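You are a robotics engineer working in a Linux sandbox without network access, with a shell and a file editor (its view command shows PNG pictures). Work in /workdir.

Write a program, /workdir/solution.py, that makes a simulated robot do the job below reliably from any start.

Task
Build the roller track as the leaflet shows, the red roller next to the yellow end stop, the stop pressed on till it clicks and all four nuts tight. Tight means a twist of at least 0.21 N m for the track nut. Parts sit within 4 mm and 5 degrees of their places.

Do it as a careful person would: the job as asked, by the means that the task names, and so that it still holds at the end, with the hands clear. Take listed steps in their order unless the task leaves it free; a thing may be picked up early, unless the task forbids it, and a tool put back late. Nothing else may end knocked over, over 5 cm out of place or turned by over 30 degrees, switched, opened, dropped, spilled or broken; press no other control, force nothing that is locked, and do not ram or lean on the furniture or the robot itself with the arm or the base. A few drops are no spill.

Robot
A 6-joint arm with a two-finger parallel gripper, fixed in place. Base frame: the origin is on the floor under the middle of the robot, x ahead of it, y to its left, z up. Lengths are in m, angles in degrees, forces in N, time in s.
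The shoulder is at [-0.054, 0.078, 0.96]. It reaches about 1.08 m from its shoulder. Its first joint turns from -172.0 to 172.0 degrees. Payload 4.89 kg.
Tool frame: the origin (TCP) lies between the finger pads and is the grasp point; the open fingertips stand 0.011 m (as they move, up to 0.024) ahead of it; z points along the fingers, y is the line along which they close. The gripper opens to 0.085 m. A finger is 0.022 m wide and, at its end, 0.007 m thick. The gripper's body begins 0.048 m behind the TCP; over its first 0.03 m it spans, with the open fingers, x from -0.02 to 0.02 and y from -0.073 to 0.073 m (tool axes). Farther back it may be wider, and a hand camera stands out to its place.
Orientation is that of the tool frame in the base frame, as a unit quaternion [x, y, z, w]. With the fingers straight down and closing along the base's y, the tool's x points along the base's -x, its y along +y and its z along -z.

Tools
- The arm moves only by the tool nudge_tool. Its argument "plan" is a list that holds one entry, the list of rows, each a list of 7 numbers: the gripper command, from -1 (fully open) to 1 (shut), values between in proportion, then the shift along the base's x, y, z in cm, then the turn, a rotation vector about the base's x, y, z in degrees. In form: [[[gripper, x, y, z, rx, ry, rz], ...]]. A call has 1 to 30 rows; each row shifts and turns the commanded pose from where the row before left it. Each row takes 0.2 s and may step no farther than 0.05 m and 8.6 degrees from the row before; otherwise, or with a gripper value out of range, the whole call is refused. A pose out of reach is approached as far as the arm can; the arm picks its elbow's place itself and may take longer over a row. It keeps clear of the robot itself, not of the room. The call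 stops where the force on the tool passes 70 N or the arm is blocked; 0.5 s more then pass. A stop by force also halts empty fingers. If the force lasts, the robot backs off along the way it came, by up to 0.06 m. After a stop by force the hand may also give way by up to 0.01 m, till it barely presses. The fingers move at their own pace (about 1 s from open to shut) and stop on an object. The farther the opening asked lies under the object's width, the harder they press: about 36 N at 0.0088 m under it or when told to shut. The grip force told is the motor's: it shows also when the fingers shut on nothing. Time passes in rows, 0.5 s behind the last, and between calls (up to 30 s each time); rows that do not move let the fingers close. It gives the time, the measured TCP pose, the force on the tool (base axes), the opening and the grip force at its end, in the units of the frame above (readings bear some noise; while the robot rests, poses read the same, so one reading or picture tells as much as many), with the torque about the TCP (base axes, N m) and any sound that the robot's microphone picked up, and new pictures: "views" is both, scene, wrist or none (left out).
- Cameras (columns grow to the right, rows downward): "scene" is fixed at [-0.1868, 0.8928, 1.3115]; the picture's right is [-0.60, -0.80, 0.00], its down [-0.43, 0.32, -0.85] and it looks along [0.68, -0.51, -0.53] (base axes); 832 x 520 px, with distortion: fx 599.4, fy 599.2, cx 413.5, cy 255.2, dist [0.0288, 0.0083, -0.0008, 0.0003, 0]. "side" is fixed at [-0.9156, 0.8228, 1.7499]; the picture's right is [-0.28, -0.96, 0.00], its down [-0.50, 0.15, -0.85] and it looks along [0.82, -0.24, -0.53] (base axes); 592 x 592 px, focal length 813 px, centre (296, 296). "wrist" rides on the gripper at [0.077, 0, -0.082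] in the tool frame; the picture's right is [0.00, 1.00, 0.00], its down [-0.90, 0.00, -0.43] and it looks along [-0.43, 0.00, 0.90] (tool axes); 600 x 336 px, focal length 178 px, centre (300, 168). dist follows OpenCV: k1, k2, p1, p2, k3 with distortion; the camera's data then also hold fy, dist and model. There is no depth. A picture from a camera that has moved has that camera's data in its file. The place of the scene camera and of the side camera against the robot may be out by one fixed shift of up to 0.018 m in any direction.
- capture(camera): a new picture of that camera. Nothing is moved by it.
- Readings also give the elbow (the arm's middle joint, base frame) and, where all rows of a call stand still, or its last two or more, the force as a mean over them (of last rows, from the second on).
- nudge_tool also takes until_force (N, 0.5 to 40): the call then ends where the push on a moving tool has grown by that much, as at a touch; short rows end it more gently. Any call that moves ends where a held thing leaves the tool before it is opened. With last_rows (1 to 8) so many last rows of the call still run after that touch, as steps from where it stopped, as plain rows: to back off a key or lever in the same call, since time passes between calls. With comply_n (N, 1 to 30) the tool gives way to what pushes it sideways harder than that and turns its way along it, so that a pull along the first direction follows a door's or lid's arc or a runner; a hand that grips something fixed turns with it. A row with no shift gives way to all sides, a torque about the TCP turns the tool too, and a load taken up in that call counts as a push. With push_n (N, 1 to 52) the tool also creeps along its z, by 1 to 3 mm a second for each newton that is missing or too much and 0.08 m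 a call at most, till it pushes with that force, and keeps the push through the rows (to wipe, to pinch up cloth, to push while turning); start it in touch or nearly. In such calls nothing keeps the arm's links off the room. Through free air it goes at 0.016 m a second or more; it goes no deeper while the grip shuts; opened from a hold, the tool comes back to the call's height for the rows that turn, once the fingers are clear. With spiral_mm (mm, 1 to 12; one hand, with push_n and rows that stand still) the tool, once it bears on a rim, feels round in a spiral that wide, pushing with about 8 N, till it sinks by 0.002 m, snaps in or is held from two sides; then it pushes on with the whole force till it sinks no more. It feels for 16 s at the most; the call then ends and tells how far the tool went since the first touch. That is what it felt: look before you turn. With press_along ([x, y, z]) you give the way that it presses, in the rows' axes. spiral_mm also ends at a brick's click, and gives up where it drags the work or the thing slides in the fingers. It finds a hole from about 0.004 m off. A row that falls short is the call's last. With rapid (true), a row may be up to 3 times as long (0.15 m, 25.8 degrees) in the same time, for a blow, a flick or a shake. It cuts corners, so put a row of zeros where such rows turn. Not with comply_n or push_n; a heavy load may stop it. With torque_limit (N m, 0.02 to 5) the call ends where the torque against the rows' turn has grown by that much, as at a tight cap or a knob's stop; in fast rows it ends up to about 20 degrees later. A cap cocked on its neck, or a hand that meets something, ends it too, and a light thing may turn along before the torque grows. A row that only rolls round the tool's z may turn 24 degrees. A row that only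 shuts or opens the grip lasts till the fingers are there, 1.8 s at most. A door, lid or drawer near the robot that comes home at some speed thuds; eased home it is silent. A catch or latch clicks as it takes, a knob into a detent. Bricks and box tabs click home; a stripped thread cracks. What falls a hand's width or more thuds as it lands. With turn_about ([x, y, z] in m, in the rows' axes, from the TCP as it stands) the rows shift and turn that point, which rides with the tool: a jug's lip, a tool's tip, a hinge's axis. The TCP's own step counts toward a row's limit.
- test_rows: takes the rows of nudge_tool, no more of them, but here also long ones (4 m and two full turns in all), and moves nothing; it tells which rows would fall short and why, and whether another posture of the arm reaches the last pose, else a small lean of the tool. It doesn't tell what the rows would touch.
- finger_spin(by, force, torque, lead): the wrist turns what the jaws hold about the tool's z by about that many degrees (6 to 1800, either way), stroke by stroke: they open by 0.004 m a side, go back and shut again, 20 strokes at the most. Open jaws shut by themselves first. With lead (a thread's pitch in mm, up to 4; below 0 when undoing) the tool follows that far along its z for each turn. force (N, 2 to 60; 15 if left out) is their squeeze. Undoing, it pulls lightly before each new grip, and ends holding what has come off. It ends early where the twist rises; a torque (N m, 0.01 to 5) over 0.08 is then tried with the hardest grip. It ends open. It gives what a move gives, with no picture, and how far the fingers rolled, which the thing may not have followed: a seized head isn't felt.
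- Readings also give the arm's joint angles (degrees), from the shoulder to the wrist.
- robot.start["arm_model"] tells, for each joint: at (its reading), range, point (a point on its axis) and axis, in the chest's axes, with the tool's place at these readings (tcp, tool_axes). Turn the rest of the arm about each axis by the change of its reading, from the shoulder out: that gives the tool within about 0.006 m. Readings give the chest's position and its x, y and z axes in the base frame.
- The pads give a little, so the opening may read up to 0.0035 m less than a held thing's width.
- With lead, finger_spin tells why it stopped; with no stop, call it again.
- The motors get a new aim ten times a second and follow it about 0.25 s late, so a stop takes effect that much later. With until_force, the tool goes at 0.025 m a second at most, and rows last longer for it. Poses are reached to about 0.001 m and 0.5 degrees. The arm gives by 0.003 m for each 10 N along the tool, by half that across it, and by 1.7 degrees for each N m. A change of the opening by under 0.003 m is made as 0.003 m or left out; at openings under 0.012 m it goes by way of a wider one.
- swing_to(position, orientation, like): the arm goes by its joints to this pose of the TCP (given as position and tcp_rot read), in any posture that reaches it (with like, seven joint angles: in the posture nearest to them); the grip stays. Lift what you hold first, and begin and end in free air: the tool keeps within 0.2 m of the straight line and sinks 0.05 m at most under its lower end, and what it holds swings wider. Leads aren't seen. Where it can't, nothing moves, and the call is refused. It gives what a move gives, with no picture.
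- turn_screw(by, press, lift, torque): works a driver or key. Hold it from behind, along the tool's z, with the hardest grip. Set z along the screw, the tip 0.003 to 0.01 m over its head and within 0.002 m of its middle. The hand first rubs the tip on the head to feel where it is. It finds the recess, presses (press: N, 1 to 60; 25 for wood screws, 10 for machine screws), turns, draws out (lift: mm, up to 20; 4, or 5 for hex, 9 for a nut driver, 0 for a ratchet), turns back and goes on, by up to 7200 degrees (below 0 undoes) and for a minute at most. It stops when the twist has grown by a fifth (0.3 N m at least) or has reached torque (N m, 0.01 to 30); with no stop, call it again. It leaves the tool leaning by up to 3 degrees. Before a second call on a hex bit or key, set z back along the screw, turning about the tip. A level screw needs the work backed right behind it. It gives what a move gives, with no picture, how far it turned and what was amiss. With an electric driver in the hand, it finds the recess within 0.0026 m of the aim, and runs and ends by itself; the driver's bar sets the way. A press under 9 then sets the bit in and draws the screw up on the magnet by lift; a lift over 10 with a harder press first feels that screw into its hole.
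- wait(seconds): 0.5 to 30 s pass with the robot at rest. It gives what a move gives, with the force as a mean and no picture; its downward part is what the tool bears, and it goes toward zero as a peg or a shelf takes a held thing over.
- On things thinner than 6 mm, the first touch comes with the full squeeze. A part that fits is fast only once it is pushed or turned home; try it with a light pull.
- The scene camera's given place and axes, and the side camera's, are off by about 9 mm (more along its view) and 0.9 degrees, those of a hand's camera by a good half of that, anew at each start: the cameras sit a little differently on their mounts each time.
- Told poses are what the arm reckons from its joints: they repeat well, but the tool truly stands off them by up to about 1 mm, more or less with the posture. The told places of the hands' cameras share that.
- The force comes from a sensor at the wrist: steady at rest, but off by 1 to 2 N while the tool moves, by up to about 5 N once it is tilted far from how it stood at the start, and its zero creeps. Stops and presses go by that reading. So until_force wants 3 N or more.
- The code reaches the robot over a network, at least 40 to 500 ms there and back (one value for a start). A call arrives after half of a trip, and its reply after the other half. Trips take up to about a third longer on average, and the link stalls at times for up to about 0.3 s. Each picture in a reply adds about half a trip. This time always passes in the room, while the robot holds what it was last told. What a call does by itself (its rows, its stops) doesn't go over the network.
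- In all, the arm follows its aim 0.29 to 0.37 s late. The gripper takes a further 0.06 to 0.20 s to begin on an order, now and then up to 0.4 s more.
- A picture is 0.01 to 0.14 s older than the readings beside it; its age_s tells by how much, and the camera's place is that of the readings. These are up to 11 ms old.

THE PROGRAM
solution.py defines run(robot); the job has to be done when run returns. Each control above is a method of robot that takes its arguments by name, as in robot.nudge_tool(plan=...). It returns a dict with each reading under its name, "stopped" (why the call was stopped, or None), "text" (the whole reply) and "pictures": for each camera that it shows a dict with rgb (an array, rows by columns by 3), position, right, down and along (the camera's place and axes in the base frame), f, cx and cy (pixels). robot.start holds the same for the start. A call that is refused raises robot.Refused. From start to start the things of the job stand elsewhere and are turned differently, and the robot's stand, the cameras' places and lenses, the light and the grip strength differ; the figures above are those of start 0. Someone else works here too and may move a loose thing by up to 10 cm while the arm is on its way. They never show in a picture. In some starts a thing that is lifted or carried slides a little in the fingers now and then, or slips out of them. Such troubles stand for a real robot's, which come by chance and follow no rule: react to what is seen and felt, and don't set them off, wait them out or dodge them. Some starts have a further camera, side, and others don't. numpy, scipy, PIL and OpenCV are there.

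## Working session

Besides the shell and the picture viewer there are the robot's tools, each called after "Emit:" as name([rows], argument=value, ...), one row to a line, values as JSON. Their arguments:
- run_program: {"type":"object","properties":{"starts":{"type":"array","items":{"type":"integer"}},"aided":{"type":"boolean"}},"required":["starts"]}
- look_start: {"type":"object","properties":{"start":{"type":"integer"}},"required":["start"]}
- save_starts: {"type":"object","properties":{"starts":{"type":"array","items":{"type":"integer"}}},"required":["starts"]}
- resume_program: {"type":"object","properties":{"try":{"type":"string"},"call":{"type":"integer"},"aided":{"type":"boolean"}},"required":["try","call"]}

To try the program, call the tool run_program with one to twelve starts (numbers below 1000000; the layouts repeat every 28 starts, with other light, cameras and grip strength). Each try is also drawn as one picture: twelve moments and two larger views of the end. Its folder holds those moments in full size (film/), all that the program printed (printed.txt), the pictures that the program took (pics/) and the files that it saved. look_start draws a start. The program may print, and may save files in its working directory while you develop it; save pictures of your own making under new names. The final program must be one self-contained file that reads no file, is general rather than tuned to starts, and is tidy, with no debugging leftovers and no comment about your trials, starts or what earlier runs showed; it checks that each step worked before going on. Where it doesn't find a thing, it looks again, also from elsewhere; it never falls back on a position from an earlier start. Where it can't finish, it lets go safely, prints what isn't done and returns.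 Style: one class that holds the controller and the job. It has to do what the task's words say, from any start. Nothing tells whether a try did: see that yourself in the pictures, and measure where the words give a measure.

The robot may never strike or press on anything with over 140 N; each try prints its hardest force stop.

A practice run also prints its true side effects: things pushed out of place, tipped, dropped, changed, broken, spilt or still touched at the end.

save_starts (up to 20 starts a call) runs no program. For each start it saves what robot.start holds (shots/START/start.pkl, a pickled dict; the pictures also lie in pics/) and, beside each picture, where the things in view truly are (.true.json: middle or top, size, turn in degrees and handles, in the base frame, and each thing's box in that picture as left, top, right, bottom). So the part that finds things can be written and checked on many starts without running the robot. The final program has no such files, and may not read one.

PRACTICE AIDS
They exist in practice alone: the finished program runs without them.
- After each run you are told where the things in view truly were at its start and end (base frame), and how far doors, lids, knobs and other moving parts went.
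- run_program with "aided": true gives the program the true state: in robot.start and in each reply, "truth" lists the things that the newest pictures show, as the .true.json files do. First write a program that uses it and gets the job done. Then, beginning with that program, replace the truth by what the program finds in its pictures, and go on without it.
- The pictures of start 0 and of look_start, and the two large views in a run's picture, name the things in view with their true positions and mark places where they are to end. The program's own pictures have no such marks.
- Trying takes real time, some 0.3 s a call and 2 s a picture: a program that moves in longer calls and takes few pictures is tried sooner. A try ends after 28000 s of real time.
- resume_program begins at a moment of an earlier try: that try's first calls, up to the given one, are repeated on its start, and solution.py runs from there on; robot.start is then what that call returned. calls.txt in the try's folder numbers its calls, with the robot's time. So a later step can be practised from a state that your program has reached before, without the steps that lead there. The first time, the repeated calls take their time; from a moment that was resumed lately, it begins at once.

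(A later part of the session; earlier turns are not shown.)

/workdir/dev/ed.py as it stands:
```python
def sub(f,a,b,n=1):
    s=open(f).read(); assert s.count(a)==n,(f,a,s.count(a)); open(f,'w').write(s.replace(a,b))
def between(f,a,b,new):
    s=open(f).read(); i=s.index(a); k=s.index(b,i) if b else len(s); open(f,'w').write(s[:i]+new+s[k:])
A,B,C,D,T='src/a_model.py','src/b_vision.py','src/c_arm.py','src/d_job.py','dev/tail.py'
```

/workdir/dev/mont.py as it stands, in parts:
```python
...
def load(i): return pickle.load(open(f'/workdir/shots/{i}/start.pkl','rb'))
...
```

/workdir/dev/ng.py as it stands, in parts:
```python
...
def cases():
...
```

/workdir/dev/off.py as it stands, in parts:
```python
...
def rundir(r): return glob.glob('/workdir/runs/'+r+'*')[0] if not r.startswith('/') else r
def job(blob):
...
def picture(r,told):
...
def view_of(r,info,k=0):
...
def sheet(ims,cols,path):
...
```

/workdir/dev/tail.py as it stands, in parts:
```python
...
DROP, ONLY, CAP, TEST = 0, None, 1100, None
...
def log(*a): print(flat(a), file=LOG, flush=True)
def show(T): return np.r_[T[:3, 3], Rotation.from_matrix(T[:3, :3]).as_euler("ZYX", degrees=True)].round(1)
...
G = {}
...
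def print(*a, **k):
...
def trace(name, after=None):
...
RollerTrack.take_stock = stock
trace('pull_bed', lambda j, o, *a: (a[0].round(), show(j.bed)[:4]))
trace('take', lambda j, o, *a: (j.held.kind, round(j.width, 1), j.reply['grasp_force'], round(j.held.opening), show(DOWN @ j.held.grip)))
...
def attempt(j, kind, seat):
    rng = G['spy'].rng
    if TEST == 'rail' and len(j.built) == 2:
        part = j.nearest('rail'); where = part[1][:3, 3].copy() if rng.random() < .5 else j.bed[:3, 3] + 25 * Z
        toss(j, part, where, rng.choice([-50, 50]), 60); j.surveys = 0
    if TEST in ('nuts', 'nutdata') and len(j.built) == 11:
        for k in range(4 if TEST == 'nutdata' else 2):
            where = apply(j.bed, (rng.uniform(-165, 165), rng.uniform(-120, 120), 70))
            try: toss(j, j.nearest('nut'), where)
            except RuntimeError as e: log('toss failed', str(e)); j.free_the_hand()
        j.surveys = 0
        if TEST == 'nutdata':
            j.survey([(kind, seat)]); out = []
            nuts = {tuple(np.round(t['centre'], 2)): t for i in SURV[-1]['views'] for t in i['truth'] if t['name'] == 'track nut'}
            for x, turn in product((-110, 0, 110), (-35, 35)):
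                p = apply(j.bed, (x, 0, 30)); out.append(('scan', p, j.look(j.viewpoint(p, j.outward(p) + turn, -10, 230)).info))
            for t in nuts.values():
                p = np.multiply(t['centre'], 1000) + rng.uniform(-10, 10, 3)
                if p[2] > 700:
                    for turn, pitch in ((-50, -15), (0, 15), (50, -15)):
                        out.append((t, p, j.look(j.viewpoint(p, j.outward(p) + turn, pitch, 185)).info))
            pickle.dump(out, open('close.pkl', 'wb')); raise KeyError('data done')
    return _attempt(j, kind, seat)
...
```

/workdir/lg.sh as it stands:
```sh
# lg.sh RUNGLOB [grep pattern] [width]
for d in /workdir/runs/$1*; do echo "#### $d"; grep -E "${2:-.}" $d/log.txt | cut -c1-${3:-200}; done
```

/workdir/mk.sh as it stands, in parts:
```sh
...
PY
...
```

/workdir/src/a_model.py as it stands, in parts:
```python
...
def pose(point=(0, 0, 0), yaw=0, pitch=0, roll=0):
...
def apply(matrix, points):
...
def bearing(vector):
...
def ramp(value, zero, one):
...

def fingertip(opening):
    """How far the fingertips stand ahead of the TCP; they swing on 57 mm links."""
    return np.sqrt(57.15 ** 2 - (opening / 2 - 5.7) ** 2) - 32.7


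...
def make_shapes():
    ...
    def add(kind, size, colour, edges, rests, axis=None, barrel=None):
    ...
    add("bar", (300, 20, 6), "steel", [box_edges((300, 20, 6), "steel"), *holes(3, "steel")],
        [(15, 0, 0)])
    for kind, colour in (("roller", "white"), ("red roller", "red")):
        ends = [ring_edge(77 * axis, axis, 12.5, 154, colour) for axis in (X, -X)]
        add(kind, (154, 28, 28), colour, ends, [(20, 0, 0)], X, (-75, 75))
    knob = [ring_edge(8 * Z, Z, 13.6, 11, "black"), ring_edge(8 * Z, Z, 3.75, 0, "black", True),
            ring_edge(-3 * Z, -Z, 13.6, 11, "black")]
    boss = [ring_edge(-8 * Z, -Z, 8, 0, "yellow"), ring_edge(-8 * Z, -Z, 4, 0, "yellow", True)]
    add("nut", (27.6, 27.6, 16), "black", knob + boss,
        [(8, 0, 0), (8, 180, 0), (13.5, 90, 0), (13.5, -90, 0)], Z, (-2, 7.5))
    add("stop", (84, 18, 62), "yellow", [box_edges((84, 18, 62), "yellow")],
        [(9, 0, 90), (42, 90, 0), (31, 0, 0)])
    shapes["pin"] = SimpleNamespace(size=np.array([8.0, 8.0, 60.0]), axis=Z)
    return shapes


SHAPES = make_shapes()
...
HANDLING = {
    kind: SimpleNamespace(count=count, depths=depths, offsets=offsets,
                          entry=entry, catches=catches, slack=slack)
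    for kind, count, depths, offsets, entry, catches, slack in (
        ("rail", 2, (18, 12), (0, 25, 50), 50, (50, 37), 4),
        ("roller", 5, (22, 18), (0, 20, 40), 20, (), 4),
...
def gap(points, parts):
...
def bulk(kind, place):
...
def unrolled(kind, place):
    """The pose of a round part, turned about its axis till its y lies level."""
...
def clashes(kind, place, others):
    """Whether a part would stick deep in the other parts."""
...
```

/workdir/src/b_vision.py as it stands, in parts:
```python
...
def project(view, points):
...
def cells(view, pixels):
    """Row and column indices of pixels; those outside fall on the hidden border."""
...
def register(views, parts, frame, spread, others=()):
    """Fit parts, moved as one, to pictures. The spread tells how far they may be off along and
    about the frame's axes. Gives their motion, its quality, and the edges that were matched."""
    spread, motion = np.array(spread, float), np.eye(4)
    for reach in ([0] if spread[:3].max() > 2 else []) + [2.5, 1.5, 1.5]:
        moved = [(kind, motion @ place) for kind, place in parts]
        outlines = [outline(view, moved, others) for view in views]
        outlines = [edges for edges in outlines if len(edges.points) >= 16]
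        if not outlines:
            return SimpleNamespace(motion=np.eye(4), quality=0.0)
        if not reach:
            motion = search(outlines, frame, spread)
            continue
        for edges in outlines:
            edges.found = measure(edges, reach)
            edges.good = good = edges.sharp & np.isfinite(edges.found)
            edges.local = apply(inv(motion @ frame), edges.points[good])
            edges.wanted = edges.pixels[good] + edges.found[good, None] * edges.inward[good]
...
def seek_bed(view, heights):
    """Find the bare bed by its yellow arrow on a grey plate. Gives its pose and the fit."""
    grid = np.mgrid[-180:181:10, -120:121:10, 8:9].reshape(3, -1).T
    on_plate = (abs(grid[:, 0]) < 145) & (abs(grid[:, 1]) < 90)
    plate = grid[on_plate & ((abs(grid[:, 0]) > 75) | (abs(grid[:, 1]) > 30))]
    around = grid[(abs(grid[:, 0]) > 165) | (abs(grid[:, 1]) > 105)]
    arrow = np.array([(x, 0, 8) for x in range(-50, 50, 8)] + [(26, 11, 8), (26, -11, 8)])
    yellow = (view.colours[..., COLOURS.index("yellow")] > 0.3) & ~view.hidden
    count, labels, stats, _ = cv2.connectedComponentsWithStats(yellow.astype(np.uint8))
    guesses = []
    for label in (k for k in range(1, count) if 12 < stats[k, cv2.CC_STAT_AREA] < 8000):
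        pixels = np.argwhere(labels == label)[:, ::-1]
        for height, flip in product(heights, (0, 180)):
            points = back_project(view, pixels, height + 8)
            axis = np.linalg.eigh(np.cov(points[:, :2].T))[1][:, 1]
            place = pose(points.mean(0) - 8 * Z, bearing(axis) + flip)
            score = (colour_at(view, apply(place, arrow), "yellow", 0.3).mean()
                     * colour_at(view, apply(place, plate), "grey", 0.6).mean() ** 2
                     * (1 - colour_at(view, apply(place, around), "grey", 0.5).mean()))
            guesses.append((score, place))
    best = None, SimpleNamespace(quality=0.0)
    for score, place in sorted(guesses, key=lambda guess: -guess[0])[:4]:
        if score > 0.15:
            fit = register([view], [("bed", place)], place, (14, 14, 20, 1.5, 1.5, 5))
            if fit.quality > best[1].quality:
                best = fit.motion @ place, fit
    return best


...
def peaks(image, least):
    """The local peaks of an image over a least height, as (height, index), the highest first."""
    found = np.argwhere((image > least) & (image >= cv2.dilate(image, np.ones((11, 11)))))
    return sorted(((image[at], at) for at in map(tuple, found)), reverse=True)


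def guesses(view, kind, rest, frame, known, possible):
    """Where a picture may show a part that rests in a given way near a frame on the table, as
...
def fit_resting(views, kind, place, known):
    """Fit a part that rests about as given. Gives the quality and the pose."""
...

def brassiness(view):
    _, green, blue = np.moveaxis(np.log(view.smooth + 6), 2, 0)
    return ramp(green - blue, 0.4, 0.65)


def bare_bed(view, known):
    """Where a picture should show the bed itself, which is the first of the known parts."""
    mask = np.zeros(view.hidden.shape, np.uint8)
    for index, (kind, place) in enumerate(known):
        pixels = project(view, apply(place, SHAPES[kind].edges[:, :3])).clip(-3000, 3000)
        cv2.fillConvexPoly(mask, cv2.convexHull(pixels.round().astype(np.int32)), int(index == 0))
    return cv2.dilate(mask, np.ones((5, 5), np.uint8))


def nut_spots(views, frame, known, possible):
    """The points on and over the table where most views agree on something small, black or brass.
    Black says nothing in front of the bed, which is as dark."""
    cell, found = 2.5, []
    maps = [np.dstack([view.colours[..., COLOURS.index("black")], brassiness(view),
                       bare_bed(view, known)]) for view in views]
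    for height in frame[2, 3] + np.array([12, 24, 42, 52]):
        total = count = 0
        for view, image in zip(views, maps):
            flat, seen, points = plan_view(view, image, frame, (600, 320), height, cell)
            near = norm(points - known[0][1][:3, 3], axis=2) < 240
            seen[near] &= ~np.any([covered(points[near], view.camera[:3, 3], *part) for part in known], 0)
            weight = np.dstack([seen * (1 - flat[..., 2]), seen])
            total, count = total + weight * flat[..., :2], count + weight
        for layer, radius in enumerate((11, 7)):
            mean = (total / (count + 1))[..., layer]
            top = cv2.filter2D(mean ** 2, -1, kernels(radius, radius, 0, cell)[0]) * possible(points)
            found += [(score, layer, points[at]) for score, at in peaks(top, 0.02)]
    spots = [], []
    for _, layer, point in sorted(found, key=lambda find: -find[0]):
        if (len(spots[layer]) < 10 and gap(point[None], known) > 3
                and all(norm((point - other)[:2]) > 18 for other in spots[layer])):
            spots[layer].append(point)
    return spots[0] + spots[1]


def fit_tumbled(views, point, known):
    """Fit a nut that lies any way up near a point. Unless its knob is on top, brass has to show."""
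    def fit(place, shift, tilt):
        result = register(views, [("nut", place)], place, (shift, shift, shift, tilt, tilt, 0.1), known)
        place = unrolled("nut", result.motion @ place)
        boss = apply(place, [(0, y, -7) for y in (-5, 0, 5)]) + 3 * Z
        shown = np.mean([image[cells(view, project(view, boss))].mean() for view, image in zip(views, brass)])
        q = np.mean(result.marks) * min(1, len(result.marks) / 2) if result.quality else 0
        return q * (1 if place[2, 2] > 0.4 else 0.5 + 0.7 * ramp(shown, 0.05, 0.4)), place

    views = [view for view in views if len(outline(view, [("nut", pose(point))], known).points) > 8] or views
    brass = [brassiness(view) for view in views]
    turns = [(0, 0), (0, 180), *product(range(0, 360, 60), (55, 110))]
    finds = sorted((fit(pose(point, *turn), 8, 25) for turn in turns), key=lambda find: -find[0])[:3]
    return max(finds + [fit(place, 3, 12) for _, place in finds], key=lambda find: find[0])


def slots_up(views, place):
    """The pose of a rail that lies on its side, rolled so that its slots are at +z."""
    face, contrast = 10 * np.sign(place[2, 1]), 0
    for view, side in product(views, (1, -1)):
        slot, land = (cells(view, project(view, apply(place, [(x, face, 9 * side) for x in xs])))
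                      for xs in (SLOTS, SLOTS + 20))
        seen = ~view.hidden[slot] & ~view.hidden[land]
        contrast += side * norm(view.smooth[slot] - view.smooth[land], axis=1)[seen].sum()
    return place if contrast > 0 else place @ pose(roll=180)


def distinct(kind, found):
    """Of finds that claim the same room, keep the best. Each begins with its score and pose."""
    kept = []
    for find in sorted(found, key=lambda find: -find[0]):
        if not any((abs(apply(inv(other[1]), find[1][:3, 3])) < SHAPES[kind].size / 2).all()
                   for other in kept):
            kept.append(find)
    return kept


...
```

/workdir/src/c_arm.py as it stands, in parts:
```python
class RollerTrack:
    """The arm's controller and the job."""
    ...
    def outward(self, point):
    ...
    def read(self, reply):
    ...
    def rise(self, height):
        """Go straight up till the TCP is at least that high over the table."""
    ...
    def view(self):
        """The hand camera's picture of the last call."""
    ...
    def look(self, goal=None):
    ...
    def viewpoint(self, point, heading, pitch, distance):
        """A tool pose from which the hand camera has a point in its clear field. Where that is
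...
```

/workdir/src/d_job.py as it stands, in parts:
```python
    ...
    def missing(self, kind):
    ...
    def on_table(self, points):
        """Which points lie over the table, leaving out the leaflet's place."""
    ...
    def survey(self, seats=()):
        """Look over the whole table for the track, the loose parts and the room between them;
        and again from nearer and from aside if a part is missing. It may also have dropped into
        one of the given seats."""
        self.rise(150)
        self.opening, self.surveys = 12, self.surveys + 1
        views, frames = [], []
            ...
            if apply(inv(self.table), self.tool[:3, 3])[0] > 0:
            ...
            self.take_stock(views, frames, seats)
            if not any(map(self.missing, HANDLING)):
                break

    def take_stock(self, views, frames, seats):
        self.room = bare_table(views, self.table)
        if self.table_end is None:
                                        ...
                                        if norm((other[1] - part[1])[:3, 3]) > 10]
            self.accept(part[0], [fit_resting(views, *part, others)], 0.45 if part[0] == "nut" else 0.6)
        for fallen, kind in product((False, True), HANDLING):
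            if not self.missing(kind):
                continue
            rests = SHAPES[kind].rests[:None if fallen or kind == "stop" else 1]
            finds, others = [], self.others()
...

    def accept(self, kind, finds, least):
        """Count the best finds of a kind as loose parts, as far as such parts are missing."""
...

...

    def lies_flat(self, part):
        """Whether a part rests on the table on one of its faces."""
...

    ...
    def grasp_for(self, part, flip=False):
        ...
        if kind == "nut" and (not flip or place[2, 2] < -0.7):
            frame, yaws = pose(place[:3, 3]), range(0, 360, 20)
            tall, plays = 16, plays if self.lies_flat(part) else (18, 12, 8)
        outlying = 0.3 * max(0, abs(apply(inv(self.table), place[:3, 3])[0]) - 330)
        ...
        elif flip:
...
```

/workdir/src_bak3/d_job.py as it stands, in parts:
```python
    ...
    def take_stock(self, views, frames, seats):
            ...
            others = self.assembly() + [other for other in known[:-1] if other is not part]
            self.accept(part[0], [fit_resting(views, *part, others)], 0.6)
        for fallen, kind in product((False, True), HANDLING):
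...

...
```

```bash
cd /workdir && python - <<'E'
exec(open('dev/ed.py').read())
between(B,'def fit_tumbled(','def slots_up(','''def fit_tumbled(views, point, known):
    """Fit a nut that lies any way up near a point. Gives the quality and the pose. It has to lie
    clear of the known parts and, unless its knob is on top, to show its brass."""
    def fit(place, shift, tilt):
        result = register(views, [("nut", place)], place, [shift] * 3 + [tilt, tilt, 0.1], known)
        place = unrolled("nut", result.motion @ place)
        boss = apply(place, [(0, y, -7) for y in (-5, 0, 5)]) + 3 * Z
        shown = np.mean([brassiness(view.smooth[cells(view, project(view, boss))]) for view in views])
        quality = sum(result.marks) / max(2, len(result.marks))
        quality *= ramp(gap(apply(place, SHAPES["nut"].edges[:, :3]), known), -8, -2)
        return quality * (1 if place[2, 2] > 0.4 else 0.5 + 0.7 * ramp(shown, 0.05, 0.4)), place

    turns = [(0, 0), (0, 180), *product(range(0, 360, 60), (55, 110))]
    finds = ranked(fit(pose(point, *turn), 10, 25) for turn in turns)[:3]
    return ranked(finds + [fit(place, 3, 12) for _, place in finds])[0]


''')
between(B,'def brassiness(','def bare_bed(','''def brassiness(rgb):
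    return ramp(np.log((rgb[..., 1] + 6) / (rgb[..., 2] + 6)), 0.4, 0.65)


''')
sub(B,'brassiness(view),','brassiness(view.smooth),')
sub(B,'return SimpleNamespace(motion=np.eye(4), quality=0.0)','return SimpleNamespace(motion=np.eye(4), quality=0.0, marks=[])')
sub(B,'for _, layer, point in sorted(found, key=lambda find: -find[0]):','for _, layer, point in ranked(found):')
sub(B,'''    return sorted(((image[at], at) for at in map(tuple, found)), reverse=True)''','''    return ranked((image[at], at) for at in map(tuple, found))''')
sub(B,'for find in sorted(found, key=lambda find: -find[0]):','for find in ranked(found):')
sub(B,'in sorted(guesses, key=lambda guess: -guess[0])[:4]:','in ranked(guesses)[:4]:')
sub(A,'''def fingertip(opening):''','''def ranked(finds):
    """Finds, each of which begins with its score, the best first."""
    return sorted(finds, key=lambda find: -find[0])


def fingertip(opening):''')
sub(A,'''    add("nut", (27.6, 27.6, 16), "black", knob + boss,
        [(8, 0, 0), (8, 180, 0), (13.5, 90, 0), (13.5, -90, 0)], Z, (-2, 7.5))''','''    add("nut", (27.6, 27.6, 16), "black", knob + boss, [(8, 0, 0)], Z, (-2, 7.5))''')
sub(D,'''            if not any(map(self.missing, HANDLING)):
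                break
''','''            if not any(map(self.missing, HANDLING)):
                break
        if self.missing("nut"):
            self.hunt(views)
''')
sub(D,'''others)], 0.45 if part[0] == "nut" else 0.6)''','''others)], 0.6)''')
sub(D,'''            if not self.missing(kind):
                continue
''','''            if not self.missing(kind) or (fallen and kind == "nut"):
                continue
''')
between(D,'    def accept(','    def lies_flat(','''    def hunt(self, views):
        """Look closely at the places to which a missing nut may have tumbled."""
        others = self.others()
        plate_ends = apply(self.bed, list(product((-138, 138), range(-60, 61, 20), [22])))
        finds = [fit_tumbled(views, point, others)
                 for point in [*nut_spots(views, self.table, others, self.on_table), *plate_ends]]
        finds = [find for find in finds if find[0] > 0.25 and self.on_table(find[1][:3, 3])]
        for _, place in distinct("nut", finds)[:6]:
            if self.missing("nut"):
                point = place[:3, 3]
                self.rise(150)
                close = [self.look(self.viewpoint(point, self.outward(point) + turn, pitch, 200))
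                         for turn, pitch in ((-50, -15), (0, 15), (50, -15))]
                self.accept("nut", [fit_tumbled(close, point, self.others())], 0.53)

    def accept(self, kind, finds, least):
        """Count the best finds of a kind as loose parts, as far as such parts are missing."""
        for quality, place in ranked(finds):
            sunk = apply(place, SHAPES[kind].edges[:, :3])[:, 2].min() < self.table[2, 3] - 4
            if (quality > least and not sunk and self.missing(kind)
                    and not clashes(kind, place, self.others())):
                self.loose.append((kind, place))

    def sight(self, part, view):
        """Update a loose part's pose from a close picture. Tells how far it was off."""
        kind, place = part
        tumbled = kind == "nut" and place[2, 2] < 0.99
        tilt = 8 if tumbled else 0.2
        spread = 9, 9, 1, tilt, tilt, tilt if kind == "nut" else 600 / SHAPES[kind].size[0]
        fit = register([view], [part], pose(place[:3, 3]), spread, self.others(part))
        if fit.quality < (0.33 if tumbled else 0.45):
            raise RuntimeError(f"the {kind} is not where it was seen")
        off = norm(bulk(kind, fit.motion @ place) - bulk(*part), axis=1).max()
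        place[:] = unrolled(kind, fit.motion @ place)
        return off

''')
sub(D,'''            frame, yaws = pose(place[:3, 3]), range(0, 360, 20)
''','''            frame = pose(place[:3, 3], bearing(place[:3, 2]))
            yaws = range(0, 360, 20) if abs(place[2, 2]) > 0.9 else (0, 180, 15, 195, -15, 165)
''')
sub(T,'''trace('pull_bed',''','''_accept = RollerTrack.accept
def accept(self, kind, finds, least):
    if least == .53: log(G['spy'].n, 'close', round(finds[0][0], 2), show(inv(self.bed) @ finds[0][1]).round().astype(int), 'tilt', int(np.degrees(np.arccos(finds[0][1][2, 2]))))
    _accept(self, kind, finds, least)
RollerTrack.accept = accept
trace('pull_bed',''')
E
cat > dev/tum.py <<'E'
exec(open('/workdir/dev/ng.py').read().rsplit("if __name__",1)[0])
from multiprocessing import Pool
def work(case):
    r,C,s,j,T=case
    if not T: return ''
    views=[view_of(r,i) for i in s['views']]
    j.loose=[p for p in j.loose if p[0]!='nut']; others=j.others(); t0=time.time()
    S=[*nut_spots(views,j.table,others,j.on_table),*apply(j.bed, list(product((-138, 138), range(-60, 61, 20), [22])))]; F=[fit_tumbled(views,p,others) for p in S]; o=r+f' {time.time()-t0:.0f}s'
    F=distinct('nut',[f for f in F if f[0]>.25 and j.on_table(f[1][:3,3])])
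    for q,p in F[:7]:
        k=[t for t in T if norm(p[:3,3]-np.multiply(t['centre'],1000))<14]
        o+=f" {q:.2f}"+(f"(t{k[0]['tilt']})" if k else f"{apply(inv(j.bed),p[:3,3]).round().astype(int).tolist()}")
    for n,t in enumerate(T):
        if t['tilt']>80 and t['centre'][2]<.76:
            p=pose([*np.multiply(t['centre'][:2],1000),748]); close=[view_of(r,x[2]) for x in C[6+3*n:9+3*n]]
            o+=f"\n    t{t['tilt']} as upright: {fit_resting(views,'nut',p,others)[0]:.2f} close "+' '.join(f"{register([v],[('nut',p)],p,(9,9,1,.2,.2,.2)).quality:.2f}" for v in close)
    return o
if __name__=='__main__':
    with Pool(2) as P:
        for o in P.imap(work,list(cases())): print(o,flush=True)
E
OMP_NUM_THREADS=1 python dev/tum.py
```

```text
024_start132 91s 0.81(t0) 0.78(t0) 0.61(t54) 0.47[-130, -2, 30] 0.45[-130, 40, 29] 0.41[-130, 20, 29] 0.40[-130, -21, 29]
024_start133 90s 0.80(t0) 0.78(t0) 0.51[-127, -50, 21] 0.48[619, 353, 9] 0.46[-135, 62, 20] 0.46(t180) 0.44[132, 25, 19]
    t180 as upright: 0.34 close 0.28 0.62 0.36
024_start134 89s 0.59(t41) 0.57(t90) 0.56(t120) 0.50(t180) 0.45[135, -42, 26] 0.44[131, 13, 23] 0.43[144, 45, 21]
    t90 as upright: 0.30 close 0.24 0.26 0.29
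    t180 as upright: 0.33 close 0.39 0.67 0.41

024_start136 53s 0.84(t1) 0.74(t14) 0.62[134, 10, 24] 0.59(t38) 0.48[-130, -33, 24] 0.47[134, 49, 23] 0.47[134, -43, 25]
024_start137 97s 0.76(t4) 0.65(t90) 0.65(t52) 0.62(t41) 0.49[-131, -67, 24] 0.48[0, 221, 20] 0.47[135, 12, 21]
024_start138 57s 0.84(t0) 0.77(t0) 0.59[135, 7, 24] 0.57(t36) 0.54(t180) 0.47[135, -45, 25] 0.46[136, 48, 22]
    t180 as upright: 0.33 close 0.28 0.36 0.39
```

```bash
cd /workdir && python - <<'E'
exec(open('dev/ed.py').read())
between(D,'        plate_ends = ','        for _, place in distinct("nut"','''        finds = [fit_tumbled(views, point, others)
                 for point in nut_spots(views, self.table, others, self.on_table)]
        on_plate = [fit_tumbled(views, apply(self.bed, (x, y, 22)), others)
                    for x, y in product((-138, 138), range(-60, 61, 20))]
        finds += [find for find in on_plate if find[1][2, 2] < 0.4]
        finds = [find for find in finds if find[0] > 0.25 and self.on_table(find[1][:3, 3])]
''')
sub('dev/tum.py',"""; F=[fit_tumbled(views,p,others) for p in S];""","""; F=[fit_tumbled(views,p,others) for p in S]; F=F[:-14]+[f for f in F[-14:] if f[1][2,2]<.4];""")
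sub('dev/tum.py',"if t['tilt']>80 and","if 0 and")
sub(T,"for k in range(4 if TEST == 'nutdata' else 2):","for k in range(4 if TEST == 'nutdata' else 3):")
sub(T,"rng.uniform(-165, 165), rng.uniform(-120, 120), 70))","rng.uniform(-175, 175), rng.uniform(-150, 150), 70))")
E
OMP_NUM_THREADS=1 python dev/tum.py; OPT="TEST = 'nuts'" sh mk.sh
```

```text
024_start132 87s 0.81(t0) 0.78(t0) 0.61(t54) 0.31[-42, -67, 34]
024_start133 88s 0.80(t0) 0.78(t0) 0.48[619, 353, 9] 0.46(t180) 0.29(t110)
024_start134 100s 0.59(t41) 0.57(t90) 0.56(t120) 0.50(t180) 0.38[575, 324, 7] 0.28[-45, 17, 17]

024_start136 63s 0.84(t1) 0.74(t14) 0.59(t38) 0.38(t119) 0.30[45, 64, 37] 0.29[-89, 63, 38]
024_start137 108s 0.76(t4) 0.65(t90) 0.65(t52) 0.62(t41) 0.48[0, 221, 20] 0.41[117, 222, 23] 0.34[-22, 225, 34]
024_start138 62s 0.84(t0) 0.77(t0) 0.57(t36) 0.54(t180) 0.31[154, -106, 26] 0.30[-89, -61, 37] 0.29[-89, 61, 39]

1853 solution.py
```

Emit:
run_program(starts=[140,141,142,143,144,145], aided=true)

```text
start 140: the program ran to its end; ended at 2560 s after 810 calls; force stops 0; side effects: none; picture: runs/025_start140/film.png
truly, at the start (base frame, m): track bed middle [0.651, 0.454, 0.769], turned -44.0 degrees; side rail middle [0.785, 0.286, 0.755], turned 50.0 degrees; keeper bar middle [0.857, 0.122, 0.755], turned 49.0 degrees; side rail middle [0.753, 0.184, 0.755], turned 45.0 degrees; keeper bar middle [0.899, 0.085, 0.755], turned 49.0 degrees; track roller middle [0.351, 0.632, 0.76], turned -52.0 degrees; track roller middle [0.377, 0.598, 0.76], turned -52.0 degrees; track roller middle [0.403, 0.564, 0.76], turned -52.0 degrees; track roller middle [0.272, 0.735, 0.76], turned -52.0 degrees; track roller middle [0.299, 0.7, 0.76], turned -52.0 degrees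; brake roller middle [0.325, 0.666, 0.76], turned -52.0 degrees; track nut middle [0.442, 0.423, 0.748], turned -175.0 degrees; track nut middle [0.413, 0.367, 0.748], turned 21.0 degrees; track nut middle [0.507, 0.303, 0.748], turned -45.0 degrees; track nut middle [0.496, 0.401, 0.748], turned -24.0 degrees; end stop middle [0.593, 0.234, 0.749], turned 152.0 degrees
truly, at the end (base frame, m): track bed middle [0.65, 0.454, 0.769], turned -44.0 degrees; side rail middle [0.59, 0.391, 0.763], turned -44.0 degrees; keeper bar middle [0.71, 0.518, 0.781], turned -44.0 degrees; side rail middle [0.711, 0.518, 0.763], turned -44.0 degrees; keeper bar middle [0.59, 0.391, 0.781], turned -44.0 degrees; track roller middle [0.634, 0.468, 0.772], turned -44.0 degrees; track roller middle [0.602, 0.499, 0.772], turned -44.0 degrees; track roller middle [0.572, 0.529, 0.772], turned -44.0 degrees; track roller middle [0.697, 0.411, 0.772], turned -44.0 degrees; track roller middle [0.665, 0.44, 0.772], turned -44.0 degrees; brake roller middle [0.728, 0.381, 0.772], turned -44.0 degrees; track nut middle [0.491, 0.484, 0.792], turned 179.0 degrees; track nut middle [0.688, 0.297, 0.792], turned -100.0 degrees; track nut middle [0.612, 0.612, 0.792], turned 80.0 degrees; track nut middle [0.579, 0.665, 0.748], turned 165.0 degrees; end stop middle [0.593, 0.234, 0.749], turned 152.0 degrees
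Not done, as a nut could not be fitted. Still to be fitted: 1 x nut, 1 x stop

start 141: the program ran to its end; ended at 2270 s after 719 calls; force stops 0; side effects: none; picture: runs/025_start141/film.png
truly, at the start (base frame, m): track bed middle [0.728, 0.504, 0.769], turned -42.0 degrees; side rail middle [0.812, 0.297, 0.755], turned 48.0 degrees; keeper bar middle [0.997, 0.28, 0.755], turned 45.0 degrees; side rail middle [0.898, 0.311, 0.755], turned 45.0 degrees; keeper bar middle [1.037, 0.241, 0.755], turned 45.0 degrees; track roller middle [0.45, 0.734, 0.76], turned -17.0 degrees; track roller middle [0.491, 0.721, 0.76], turned -17.0 degrees; track roller middle [0.532, 0.708, 0.76], turned -17.0 degrees; track roller middle [0.327, 0.772, 0.76], turned -17.0 degrees; track roller middle [0.368, 0.76, 0.76], turned -17.0 degrees; brake roller middle [0.409, 0.747, 0.76], turned -17.0 degrees; track nut middle [0.482, 0.469, 0.748], turned -27.0 degrees; track nut middle [0.389, 0.476, 0.748], turned -28.0 degrees; track nut middle [0.55, 0.433, 0.748], turned -29.0 degrees; track nut middle [0.633, 0.377, 0.748], turned 120.0 degrees; end stop middle [0.687, 0.295, 0.749], turned -87.0 degrees
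truly, at the end (base frame, m): track bed middle [0.685, 0.475, 0.769], turned -43.0 degrees; side rail middle [0.625, 0.411, 0.763], turned -43.0 degrees; keeper bar middle [0.745, 0.538, 0.781], turned -43.0 degrees; side rail middle [0.745, 0.539, 0.763], turned -43.0 degrees; keeper bar middle [0.626, 0.41, 0.781], turned -43.0 degrees; track roller middle [0.67, 0.489, 0.772], turned -43.0 degrees; track roller middle [0.638, 0.52, 0.772], turned -43.0 degrees; track roller middle [0.607, 0.549, 0.772], turned -43.0 degrees; track roller middle [0.731, 0.431, 0.772], turned -43.0 degrees; track roller middle [0.7, 0.461, 0.772], turned -43.0 degrees; brake roller middle [0.763, 0.402, 0.772], turned -43.0 degrees; track nut middle [0.804, 0.66, 0.748], turned -37.0 degrees; track nut middle [0.725, 0.318, 0.792], turned -175.0 degrees; track nut middle [0.646, 0.632, 0.792], turned 164.0 degrees; track nut middle [0.526, 0.503, 0.792], turned -134.0 degrees; end stop middle [0.372, 0.575, 0.749], turned -88.0 degrees
Not done, as a nut could not be fitted. Still to be fitted: 1 x nut, 1 x stop

start 142: the program ran to its end; ended at 2384 s after 854 calls; force stops 0; side effects: none; picture: runs/025_start142/film.png
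truly, at the start (base frame, m): track bed middle [0.665, 0.551, 0.769], turned -37.0 degrees; side rail middle [0.799, 0.366, 0.755], turned 52.0 degrees; keeper bar middle [0.956, 0.288, 0.755], turned 69.0 degrees; side rail middle [0.841, 0.313, 0.755], turned 46.0 degrees; keeper bar middle [1.008, 0.267, 0.755], turned 69.0 degrees; track roller middle [0.41, 0.778, 0.76], turned -25.0 degrees; track roller middle [0.449, 0.76, 0.76], turned -25.0 degrees; track roller middle [0.488, 0.742, 0.76], turned -25.0 degrees; track roller middle [0.293, 0.833, 0.76], turned -25.0 degrees; track roller middle [0.332, 0.814, 0.76], turned -25.0 degrees; brake roller middle [0.371, 0.796, 0.76], turned -25.0 degrees; track nut middle [0.453, 0.546, 0.748], turned -44.0 degrees; track nut middle [0.384, 0.511, 0.748], turned 156.0 degrees; track nut middle [0.499, 0.468, 0.748], turned -84.0 degrees; track nut middle [0.439, 0.437, 0.748], turned 82.0 degrees; end stop middle [0.581, 0.299, 0.749], turned 86.0 degrees
truly, at the end (base frame, m): track bed middle [0.642, 0.521, 0.769], turned -37.0 degrees; side rail middle [0.588, 0.451, 0.763], turned -37.0 degrees; keeper bar middle [0.695, 0.591, 0.781], turned -37.0 degrees; side rail middle [0.696, 0.591, 0.763], turned -37.0 degrees; keeper bar middle [0.59, 0.451, 0.781], turned -37.0 degrees; track roller middle [0.626, 0.534, 0.772], turned -38.0 degrees; track roller middle [0.591, 0.561, 0.772], turned -38.0 degrees; track roller middle [0.556, 0.586, 0.772], turned -37.0 degrees; track roller middle [0.693, 0.483, 0.772], turned -38.0 degrees; track roller middle [0.659, 0.509, 0.772], turned -38.0 degrees; brake roller middle [0.728, 0.457, 0.772], turned -38.0 degrees; track nut middle [0.697, 0.369,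 0.792], turned -122.0 degrees; track nut middle [0.804, 0.509, 0.792], turned 152.0 degrees; track nut middle [0.588, 0.674, 0.792], turned -18.0 degrees; track nut middle [0.481, 0.534, 0.792], turned 164.0 degrees; end stop middle [0.755, 0.436, 0.779], turned 143.0 degrees

start 143: the program ran to its end; ended at 1670 s after 660 calls; force stops 0; side effects: none; picture: runs/025_start143/film.png
truly, at the start (base frame, m): track bed middle [0.701, 0.423, 0.769], turned -44.0 degrees; side rail middle [0.81, 0.243, 0.755], turned 39.0 degrees; keeper bar middle [0.919, 0.144, 0.755], turned 27.0 degrees; side rail middle [0.847, 0.191, 0.755], turned 46.0 degrees; keeper bar middle [0.944, 0.094, 0.755], turned 27.0 degrees; track roller middle [0.471, 0.642, 0.76], turned -36.0 degrees; track roller middle [0.506, 0.616, 0.76], turned -36.0 degrees; track roller middle [0.541, 0.591, 0.76], turned -36.0 degrees; track roller middle [0.368, 0.719, 0.76], turned -36.0 degrees; track roller middle [0.402, 0.693, 0.76], turned -36.0 degrees; brake roller middle [0.437, 0.667, 0.76], turned -36.0 degrees; track nut middle [0.47, 0.428, 0.748], turned -90.0 degrees; track nut middle [0.442, 0.367, 0.748], turned -19.0 degrees; track nut middle [0.605, 0.325, 0.748], turned 146.0 degrees; track nut middle [0.518, 0.352, 0.748], turned -120.0 degrees; end stop middle [0.587, 0.212, 0.749], turned 35.0 degrees
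truly, at the end (base frame, m): track bed middle [0.701, 0.423, 0.769], turned -44.0 degrees; side rail middle [0.639, 0.36, 0.763], turned -44.0 degrees; keeper bar middle [0.762, 0.486, 0.781], turned -44.0 degrees; side rail middle [0.761, 0.486, 0.763], turned -44.0 degrees; keeper bar middle [0.64, 0.36, 0.781], turned -44.0 degrees; track roller middle [0.685, 0.438, 0.772], turned -44.0 degrees; track roller middle [0.653, 0.468, 0.772], turned -44.0 degrees; track roller middle [0.623, 0.498, 0.772], turned -44.0 degrees; track roller middle [0.746, 0.379, 0.772], turned -44.0 degrees; track roller middle [0.715, 0.408, 0.772], turned -44.0 degrees; brake roller middle [0.777, 0.348, 0.772], turned -44.0 degrees; track nut middle [0.86, 0.391, 0.792], turned -108.0 degrees; track nut middle [0.737, 0.265, 0.792], turned -145.0 degrees; track nut middle [0.542, 0.454, 0.792], turned -81.0 degrees; track nut middle [0.664, 0.58, 0.792], turned 45.0 degrees; end stop middle [0.802, 0.325, 0.779], turned 136.0 degrees

start 144: the program ran to its end; ended at 1546 s after 662 calls; force stops 0; side effects: none; picture: runs/025_start144/film.png
truly, at the start (base frame, m): track bed middle [0.944, -0.029, 0.769], turned 98.0 degrees; side rail middle [0.919, -0.297, 0.755], turned 6.0 degrees; keeper bar middle [0.898, -0.375, 0.755], turned 0.0 degrees; side rail middle [0.849, -0.504, 0.755], turned -4.0 degrees; keeper bar middle [0.898, -0.431, 0.755], turned 0.0 degrees; track roller middle [0.804, 0.287, 0.76], turned -73.0 degrees; track roller middle [0.816, 0.246, 0.76], turned -73.0 degrees; track roller middle [0.828, 0.205, 0.76], turned -73.0 degrees; track roller middle [0.766, 0.41, 0.76], turned -73.0 degrees; track roller middle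 [0.779, 0.369, 0.76], turned -73.0 degrees; brake roller middle [0.791, 0.328, 0.76], turned -73.0 degrees; track nut middle [0.678, 0.092, 0.748], turned -68.0 degrees; track nut middle [0.777, 0.076, 0.748], turned 110.0 degrees; track nut middle [0.779, 0.0, 0.748], turned -177.0 degrees; track nut middle [0.775, -0.052, 0.748], turned 161.0 degrees; end stop middle [0.708, -0.141, 0.749], turned 120.0 degrees
truly, at the end (base frame, m): track bed middle [0.837, -0.043, 0.769], turned 96.0 degrees; side rail middle [0.749, -0.053, 0.763], turned -84.0 degrees; keeper bar middle [0.924, -0.034, 0.781], turned -84.0 degrees; side rail middle [0.925, -0.034, 0.763], turned -84.0 degrees; keeper bar middle [0.749, -0.053, 0.781], turned -84.0 degrees; track roller middle [0.839, -0.065, 0.772], turned -84.0 degrees; track roller middle [0.844, -0.107, 0.772], turned -84.0 degrees; track roller middle [0.846, -0.151, 0.772], turned -84.0 degrees; track roller middle [0.829, 0.021, 0.772], turned -84.0 degrees; track roller middle [0.834, -0.023, 0.772], turned -84.0 degrees; brake roller middle [0.826, 0.063, 0.772], turned -84.0 degrees; track nut middle [0.764, -0.187, 0.792], turned -115.0 degrees; track nut middle [0.735, 0.083, 0.792], turned -129.0 degrees; track nut middle [0.939, -0.169, 0.792], turned -180.0 degrees; track nut middle [0.91, 0.102, 0.792], turned -17.0 degrees; end stop middle [0.822, 0.097, 0.779], turned 96.0 degrees

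start 145: the program ran to its end; ended at 1735 s after 704 calls; force stops 0; side effects: none; picture: runs/025_start145/film.png
truly, at the start (base frame, m): track bed middle [0.734, 0.467, 0.769], turned 135.0 degrees; side rail middle [0.856, 0.29, 0.755], turned 54.0 degrees; keeper bar middle [0.922, 0.141, 0.755], turned 32.0 degrees; side rail middle [0.853, 0.195, 0.755], turned 48.0 degrees; keeper bar middle [0.952, 0.094, 0.755], turned 32.0 degrees; track roller middle [0.491, 0.672, 0.76], turned -29.0 degrees; track roller middle [0.528, 0.651, 0.76], turned -29.0 degrees; track roller middle [0.566, 0.63, 0.76], turned -29.0 degrees; track roller middle [0.378, 0.735, 0.76], turned -29.0 degrees; track roller middle [0.416, 0.714, 0.76], turned -29.0 degrees; brake roller middle [0.453, 0.693, 0.76], turned -29.0 degrees; track nut middle [0.49, 0.422, 0.748], turned 127.0 degrees; track nut middle [0.556, 0.429, 0.748], turned 134.0 degrees; track nut middle [0.528, 0.293, 0.748], turned -19.0 degrees; track nut middle [0.601, 0.344, 0.748], turned -118.0 degrees; end stop middle [0.631, 0.254, 0.749], turned -101.0 degrees
truly, at the end (base frame, m): track bed middle [0.707, 0.44, 0.769], turned 135.0 degrees; side rail middle [0.645, 0.378, 0.763], turned -45.0 degrees; keeper bar middle [0.77, 0.503, 0.781], turned -45.0 degrees; side rail middle [0.77, 0.502, 0.763], turned -45.0 degrees; keeper bar middle [0.646, 0.378, 0.781], turned -45.0 degrees; track roller middle [0.723, 0.425, 0.772], turned -45.0 degrees; track roller middle [0.754, 0.395, 0.772], turned -45.0 degrees; track roller middle [0.784, 0.364, 0.772], turned -45.0 degrees; track roller middle [0.661, 0.486, 0.772], turned -45.0 degrees; track roller middle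 [0.692, 0.454, 0.772], turned -45.0 degrees; brake roller middle [0.632, 0.516, 0.772], turned -45.0 degrees; track nut middle [0.549, 0.474, 0.792], turned -64.0 degrees; track nut middle [0.866, 0.407, 0.792], turned 172.0 degrees; track nut middle [0.673, 0.599, 0.792], turned 53.0 degrees; track nut middle [0.742, 0.282, 0.792], turned 131.0 degrees; end stop middle [0.607, 0.54, 0.779], turned 135.0 degrees
```

```bash
cd /workdir; for s in 140 141 142; do echo "## $s"; sed -n '/TOSSED/,$p' runs/025_start$s/log.txt | grep -E "TROUBLE|close|survey.*new [a-z]|put_down|!!|take nut" | sed 's/Fitting a nut: //; s/survey [0-9]*s missing//' | cut -c1-110 | head -36; done
```

```text
## 140
265 take nut 27.9 32.4 40 [-0.4 0.0 -20.5 0.0 -0.1 0.0] si.79
276 take nut 27.6 32.9 40 [-0.1 0.0 -20.6 0.0 -0.1 0.0] si.85
287  ['nut'] new nut [-235 -78 8 144 0 0] tr.63
295 close 0.95 [-112 -228 8 -31 1 0] tilt 1
299 close 0.86 [89 16 45 180 40 0] tilt 39
302 close 0.32 [-72 162 28 17 8 0] tilt 7
306 close 0.6 [605 271 8 50 30 0] tilt 30
313 take nut 27.9 32.9 46 [0.0 0.0 -23.8 0.0 -0.2 0.0] si.92[-0.6 -0.1 0.0 -1.0 2.0]
319 put_down [248.3 -24.3 8.0 46.4 0.2 -0.0]
325  ['nut'] new nut [257 -14 8 -2 0 0] tr.61
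330  ['nut'] new nut [-235 -78 8 135 0 0] tr.62
333 close 1.0 [253 -13 8 -122 4 0] tilt 3
337 close 0.98 [-111 -228 8 -65 1 0] tilt 0
341 close 0.37 [3 159 45 109 71 180] tilt 109
344 close 0.3 [56 149 23 -94 41 0] tilt 41
348 close 0.27 [-67 158 22 -33 38 0] tilt 37
352 close 0.27 [134 142 24 -127 62 0] tilt 61
358 take nut 29.1 32.6 40 [0.0 0.0 -21.1 0.0 0.1 0.0] si.45
   !! 365 stopped in row 3: it sank and bears again, or is held from t []
400 take nut 27.9 33.1 40 [-0.4 0.0 -20.6 0.0 0.2 0.0] si.83
439 take nut 27.9 32.6 40 [-0.2 0.0 -20.2 0.0 -0.1 0.0] si.81
   !! 446 stopped in row 3: it sank and bears again, or is held from t []
TROUBLE 474 no loose nut is in sight.
488 close 0.3 [-68 158 24 78 18 0] tilt 17
492 close 0.29 [100 148 11 -167 65 0] tilt 64
496 close 0.37 [2 158 46 110 68 -180] tilt 111
499 close 0.27 [55 147 23 -14 7 0] tilt 6
503 close 0.31 [118 146 21 -114 44 0] tilt 44
507 close 0.35 [84 145 29 -38 65 0] tilt 65
TROUBLE 507 no loose nut is in sight.
521 close 0.26 [-68 156 26 76 25 0] tilt 25
525 close 0.35 [98 144 29 -38 66 0] tilt 65
529 close 0.38 [4 159 39 98 68 180] tilt 112
532 close 0.33 [56 149 28 -63 66 0] tilt 66
536 close 0.32 [132 138 18 76 41 0] tilt 41
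TROUBLE 536 no loose nut is in sight.
## 141
310 take nut 27.2 41.3 40 [0.2 0.0 -20.6 0.0 -0.3 0.0] si.92
   !! 313  ['heard: thud']
321 take nut 28.0 42.1 40 [-0.2 0.0 -20.6 0.0 -0.2 0.0] si.85
332  ['nut'] new nut [-53 -201 9 -60 0 0] tr.63[0.5 -1.5 0.3 -0.1 0.0]
340 close 0.97 [-67 -149 7 100 5 0] tilt 4
344 close 1.0 [-217 -201 8 -65 0 0] tilt 0
348 close 0.74 [-258 -83 7 13 0 180] tilt 179
354 take nut 27.2 41.3 40 [0.0 0.0 -21.0 0.0 0.0 0.0] si.92
   !! 361 stopped in row 3: it sank and bears again, or is held from t []
397 take nut 27.6 41.8 40 [4.7 0.0 -22.7 180.0 55.0 180.0] si.74
403 put_down [-143.8 -240.0 13.8 -41.3 89.8 180.0]
412 take nut 27.2 42.1 40 [-0.1 0.0 -19.2 0.0 34.8 0.0] si.64[2.1 0.6 0.1 -0.3 -0.0] si.62
418 put_down [-143.4 -240.2 8.0 7.6 0.2 -0.0]
425 take nut 27.6 41.5 40 [0.5 0.0 -20.8 0.0 -0.1 0.0] si.96
   !! 433 stopped in row 3: it sank and bears again, or is held from t []
468 take nut 27.6 41.7 40 [0.3 0.0 -20.7 0.0 -0.0 0.0] si.93
   !! 475 stopped in row 3: it sank and bears again, or is held from t []
TROUBLE 503 no loose nut is in sight.
517 close 0.44 [-137 87 52 30 19 0] tilt 18
520 close 0.38 [-88 58 25 -175 65 0] tilt 65
TROUBLE 520 no loose nut is in sight.
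533 close 0.46 [-137 87 52 36 15 0] tilt 14
536 close 0.07 [-74 -244 1 72 65 0] tilt 65
540 close 0.17 [42 66 35 -17 64 0] tilt 63
TROUBLE 540 no loose nut is in sight.
553 close 0.41 [-135 90 52 -115 34 0] tilt 34
556 close 0.16 [-86 67 38 -55 34 0] tilt 33
559 close 0.32 [40 -50 23 179 59 0] tilt 58
TROUBLE 559 no loose nut is in sight.
573 close 0.45 [-137 89 52 -34 25 0] tilt 24
576 close 0.18 [-131 -70 38 -8 30 0] tilt 30
580 close 0.32 [571 320 31 -13 21 0] tilt 21
584 close 0.11 [-133 67 26 57 89 0] tilt 89
TROUBLE 584 no loose nut is in sight.
598 close 0.47 [-1 57 25 -178 62 0] tilt 61
601 close 0.18 [242 -255 -18 86 60 0] tilt 59
## 142
304 take nut 27.5 29.0 40 [0.2 0.0 -20.3 0.0 -0.2 0.0] si.95
315 take nut 26.9 28.3 40 [-0.0 0.0 -20.5 0.0 0.1 0.0] si.91
334 close 0.99 [-16 -195 7 -167 3 0] tilt 3
338 close 0.77 [90 18 45 180 52 0] tilt 52
341 close 0.75 [-183 -35 8 -10 0 180] tilt 179
345 close 0.48 [642 256 12 60 30 0] tilt 29
349 close 0.35 [-86 55 31 -177 61 0] tilt 60
352 close 0.17 [-86 -51 31 -2 54 0] tilt 54
358 take nut 27.2 28.7 46 [-0.2 0.0 -24.3 0.0 -0.1 0.0] si.84
   !! 360 stopped in row 6: the held thing left the tool; the commande []
TROUBLE 360 it slipped out of the fingers.
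374 close 0.97 [-16 -195 8 -80 1 0] tilt 1
378 close 0.75 [-114 128 8 -147 0 -180] tilt 179
382 close 0.76 [-182 -35 8 -56 0 180] tilt 179
386 close 0.76 [260 34 8 -157 0 -180] tilt 179
392 take nut 27.5 28.8 40 [0.4 0.0 -20.2 180.0 0.5 180.0] si.63
398 put_down [-264.2 -24.5 8.0 37.1 0.2 180.0]
TROUBLE 405 something is in the way to the nut. si.65[3.2 -2.4 0.4 0.3 7.9] si.68
419 close 0.97 [-17 -195 7 20 2 0] tilt 2
423 close 0.75 [-183 -35 7 -95 1 -180] tilt 179
427 close 0.75 [259 33 8 -123 0 -180] tilt 179
431 close 0.08 [-78 -241 -2 66 63 0] tilt 63
435 close 0.15 [130 -271 -10 -6 56 0] tilt 56
442 take nut 27.9 28.7 40 [4.5 0.0 -22.0 180.0 55.4 180.0] si.79
448 put_down [-224.1 -191.7 13.8 105.4 89.9 0.0]
457 take nut 27.2 29.0 40 [0.2 0.0 -19.2 0.0 35.0 0.0] si.60[-2.0 2.3 0.1 0.2 0.0] si.59
463 put_down [-232.0 -174.3 8.0 45.3 0.2 0.0]
470 take nut 27.5 28.8 40 [-0.3 0.0 -21.2 0.0 0.1 0.0] si.89
   !! 477 stopped in row 3: it sank and bears again, or is held from t []
512 take nut 27.5 29.2 40 [0.1 0.0 -21.1 0.0 -0.0 0.0] si.94
554 take nut 27.9 28.4 40 [4.6 0.0 -21.8 180.0 55.5 180.0] si.74
560 put_down [264.3 -31.9 13.8 -22.3 89.9 -180.0]
568 take nut 27.9 29.1 40 [-0.2 0.0 -19.2 0.0 35.1 0.0] si.57
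574 put_down [248.4 -31.1 8.0 125.9 0.4 -0.0]
581 take nut 27.9 28.7 40 [-0.3 0.0 -20.8 0.0 -0.0 0.0] si.83
TROUBLE 616 no loose nut is in sight.
```

```bash
cd /workdir && cat > dev/h2.py <<'E'
exec(open('/workdir/dev/off.py').read())
ims=[]
for a in sys.argv[1:]:
    r,n=a.split(':'); s=[s for s in pickle.load(open(rundir(r)+'/surv.pkl','rb')) if s['n']<=int(n)][-1]; j=job(s['state']); views=[view_of(r,i) for i in s['views']]
    T={tuple(np.round(t['centre'],2)):t for i in s['views'] for t in i['truth'] or [] if t['name']=='track nut' and t['centre'][2]<.79}
    others=[p for p in j.others() if p[0]!='nut' or p[1][2,3]>785]
    S=nut_spots(views,j.table,others,j.on_table)
    print(a,len(views),'spots',[apply(inv(j.table),p).round().astype(int).tolist() for p in S[:10]])
    G=distinct('nut',[g for v,f in zip(views,s['frames']) for g in guesses(v,'nut',(8,0,0),f,others,j.on_table)])
    for t in T.values():
        c=np.multiply(t['centre'],1000); p=pose(c)
        print('  nut',apply(inv(j.table),c).round(),t['tilt'],'guess rank',[k for k,g in enumerate(G) if norm(g[1][:3,3]-c)<12],'resting',round(fit_resting(views,'nut',p,others)[0],2),np.round(register(views,[('nut',p)],p,(2,2,1,.2,.2,.2),others).marks,2))
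    for v in (views[1],views[2]):
        im=cv2.resize(v.rgb.clip(0,255).astype('u1'),None,fx=1.5,fy=1.5,interpolation=cv2.INTER_CUBIC)
        for t in T.values(): cv2.circle(im,tuple((project(v,np.multiply(t['centre'],1000))*1.5).astype(int).tolist()),18,(0,255,0),1)
        ims.append(im)
sheet(ims,2,'v/a.png')
E
python dev/h2.py 025_start140:292 025_start141:515; sh lg.sh 025 'survey' 60 | grep -A1 "####" | grep survey
```

```text
025_start140:292 10 spots [[90, 15, 52], [-108, -227, 12], [-238, -77, 12], [-68, 155, 24], [55, 143, 24], [142, 135, 24], [10, 153, 42], [45, 70, 42], [2, 70, 42], [595, 273, 12]]
  nut [-234.  -79.   11.] 37 guess rank [1] resting 0.75 [0.14 0.3  0.3  0.37 0.48 0.73 0.8  0.82]
  nut [-106. -229.    8.] 0 guess rank [0] resting 0.9 [0.32 0.5  0.83 0.83 0.83 0.85 1.  ]
  nut [91. 16. 45.] 40 guess rank [] resting 0.59 [0.3  0.35 0.36 0.37 0.46 0.53 0.58 0.67]
  nut [-194.  101.    8.] 180 guess rank [10] resting 0.39 [0.12 0.16 0.17 0.17 0.19 0.19 0.21 0.23]
025_start141:515 10 spots [[-78, 18, 42], [-35, 18, 42], [7, 18, 42], [-118, 20, 52], [595, 283, 12], [53, 20, 42], [95, -112, 42], [52, -115, 42], [260, -292, 12], [95, 20, 42]]
  nut [-33. 165.   8.] 180 guess rank [] resting 0.31 [0.09 0.13 0.18 0.19 0.26 0.3  0.3  0.34]
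14 survey 101s missing [] new rail [217 -28 15 94 0 0] rail 
14 survey 97s missing [] new rail [226 -89 16 92 0 0] rail [
14 survey 89s missing [] new rail [286 -47 16 90 0 0] rail [
14 survey 88s missing [] new rail [215 -53 16 83 0 0] rail [
14 survey 91s missing [] new rail [465 -99 16 86 0 -1] rail 
14 survey 99s missing [] new rail [215 -40 15 98 0 0] rail [
```

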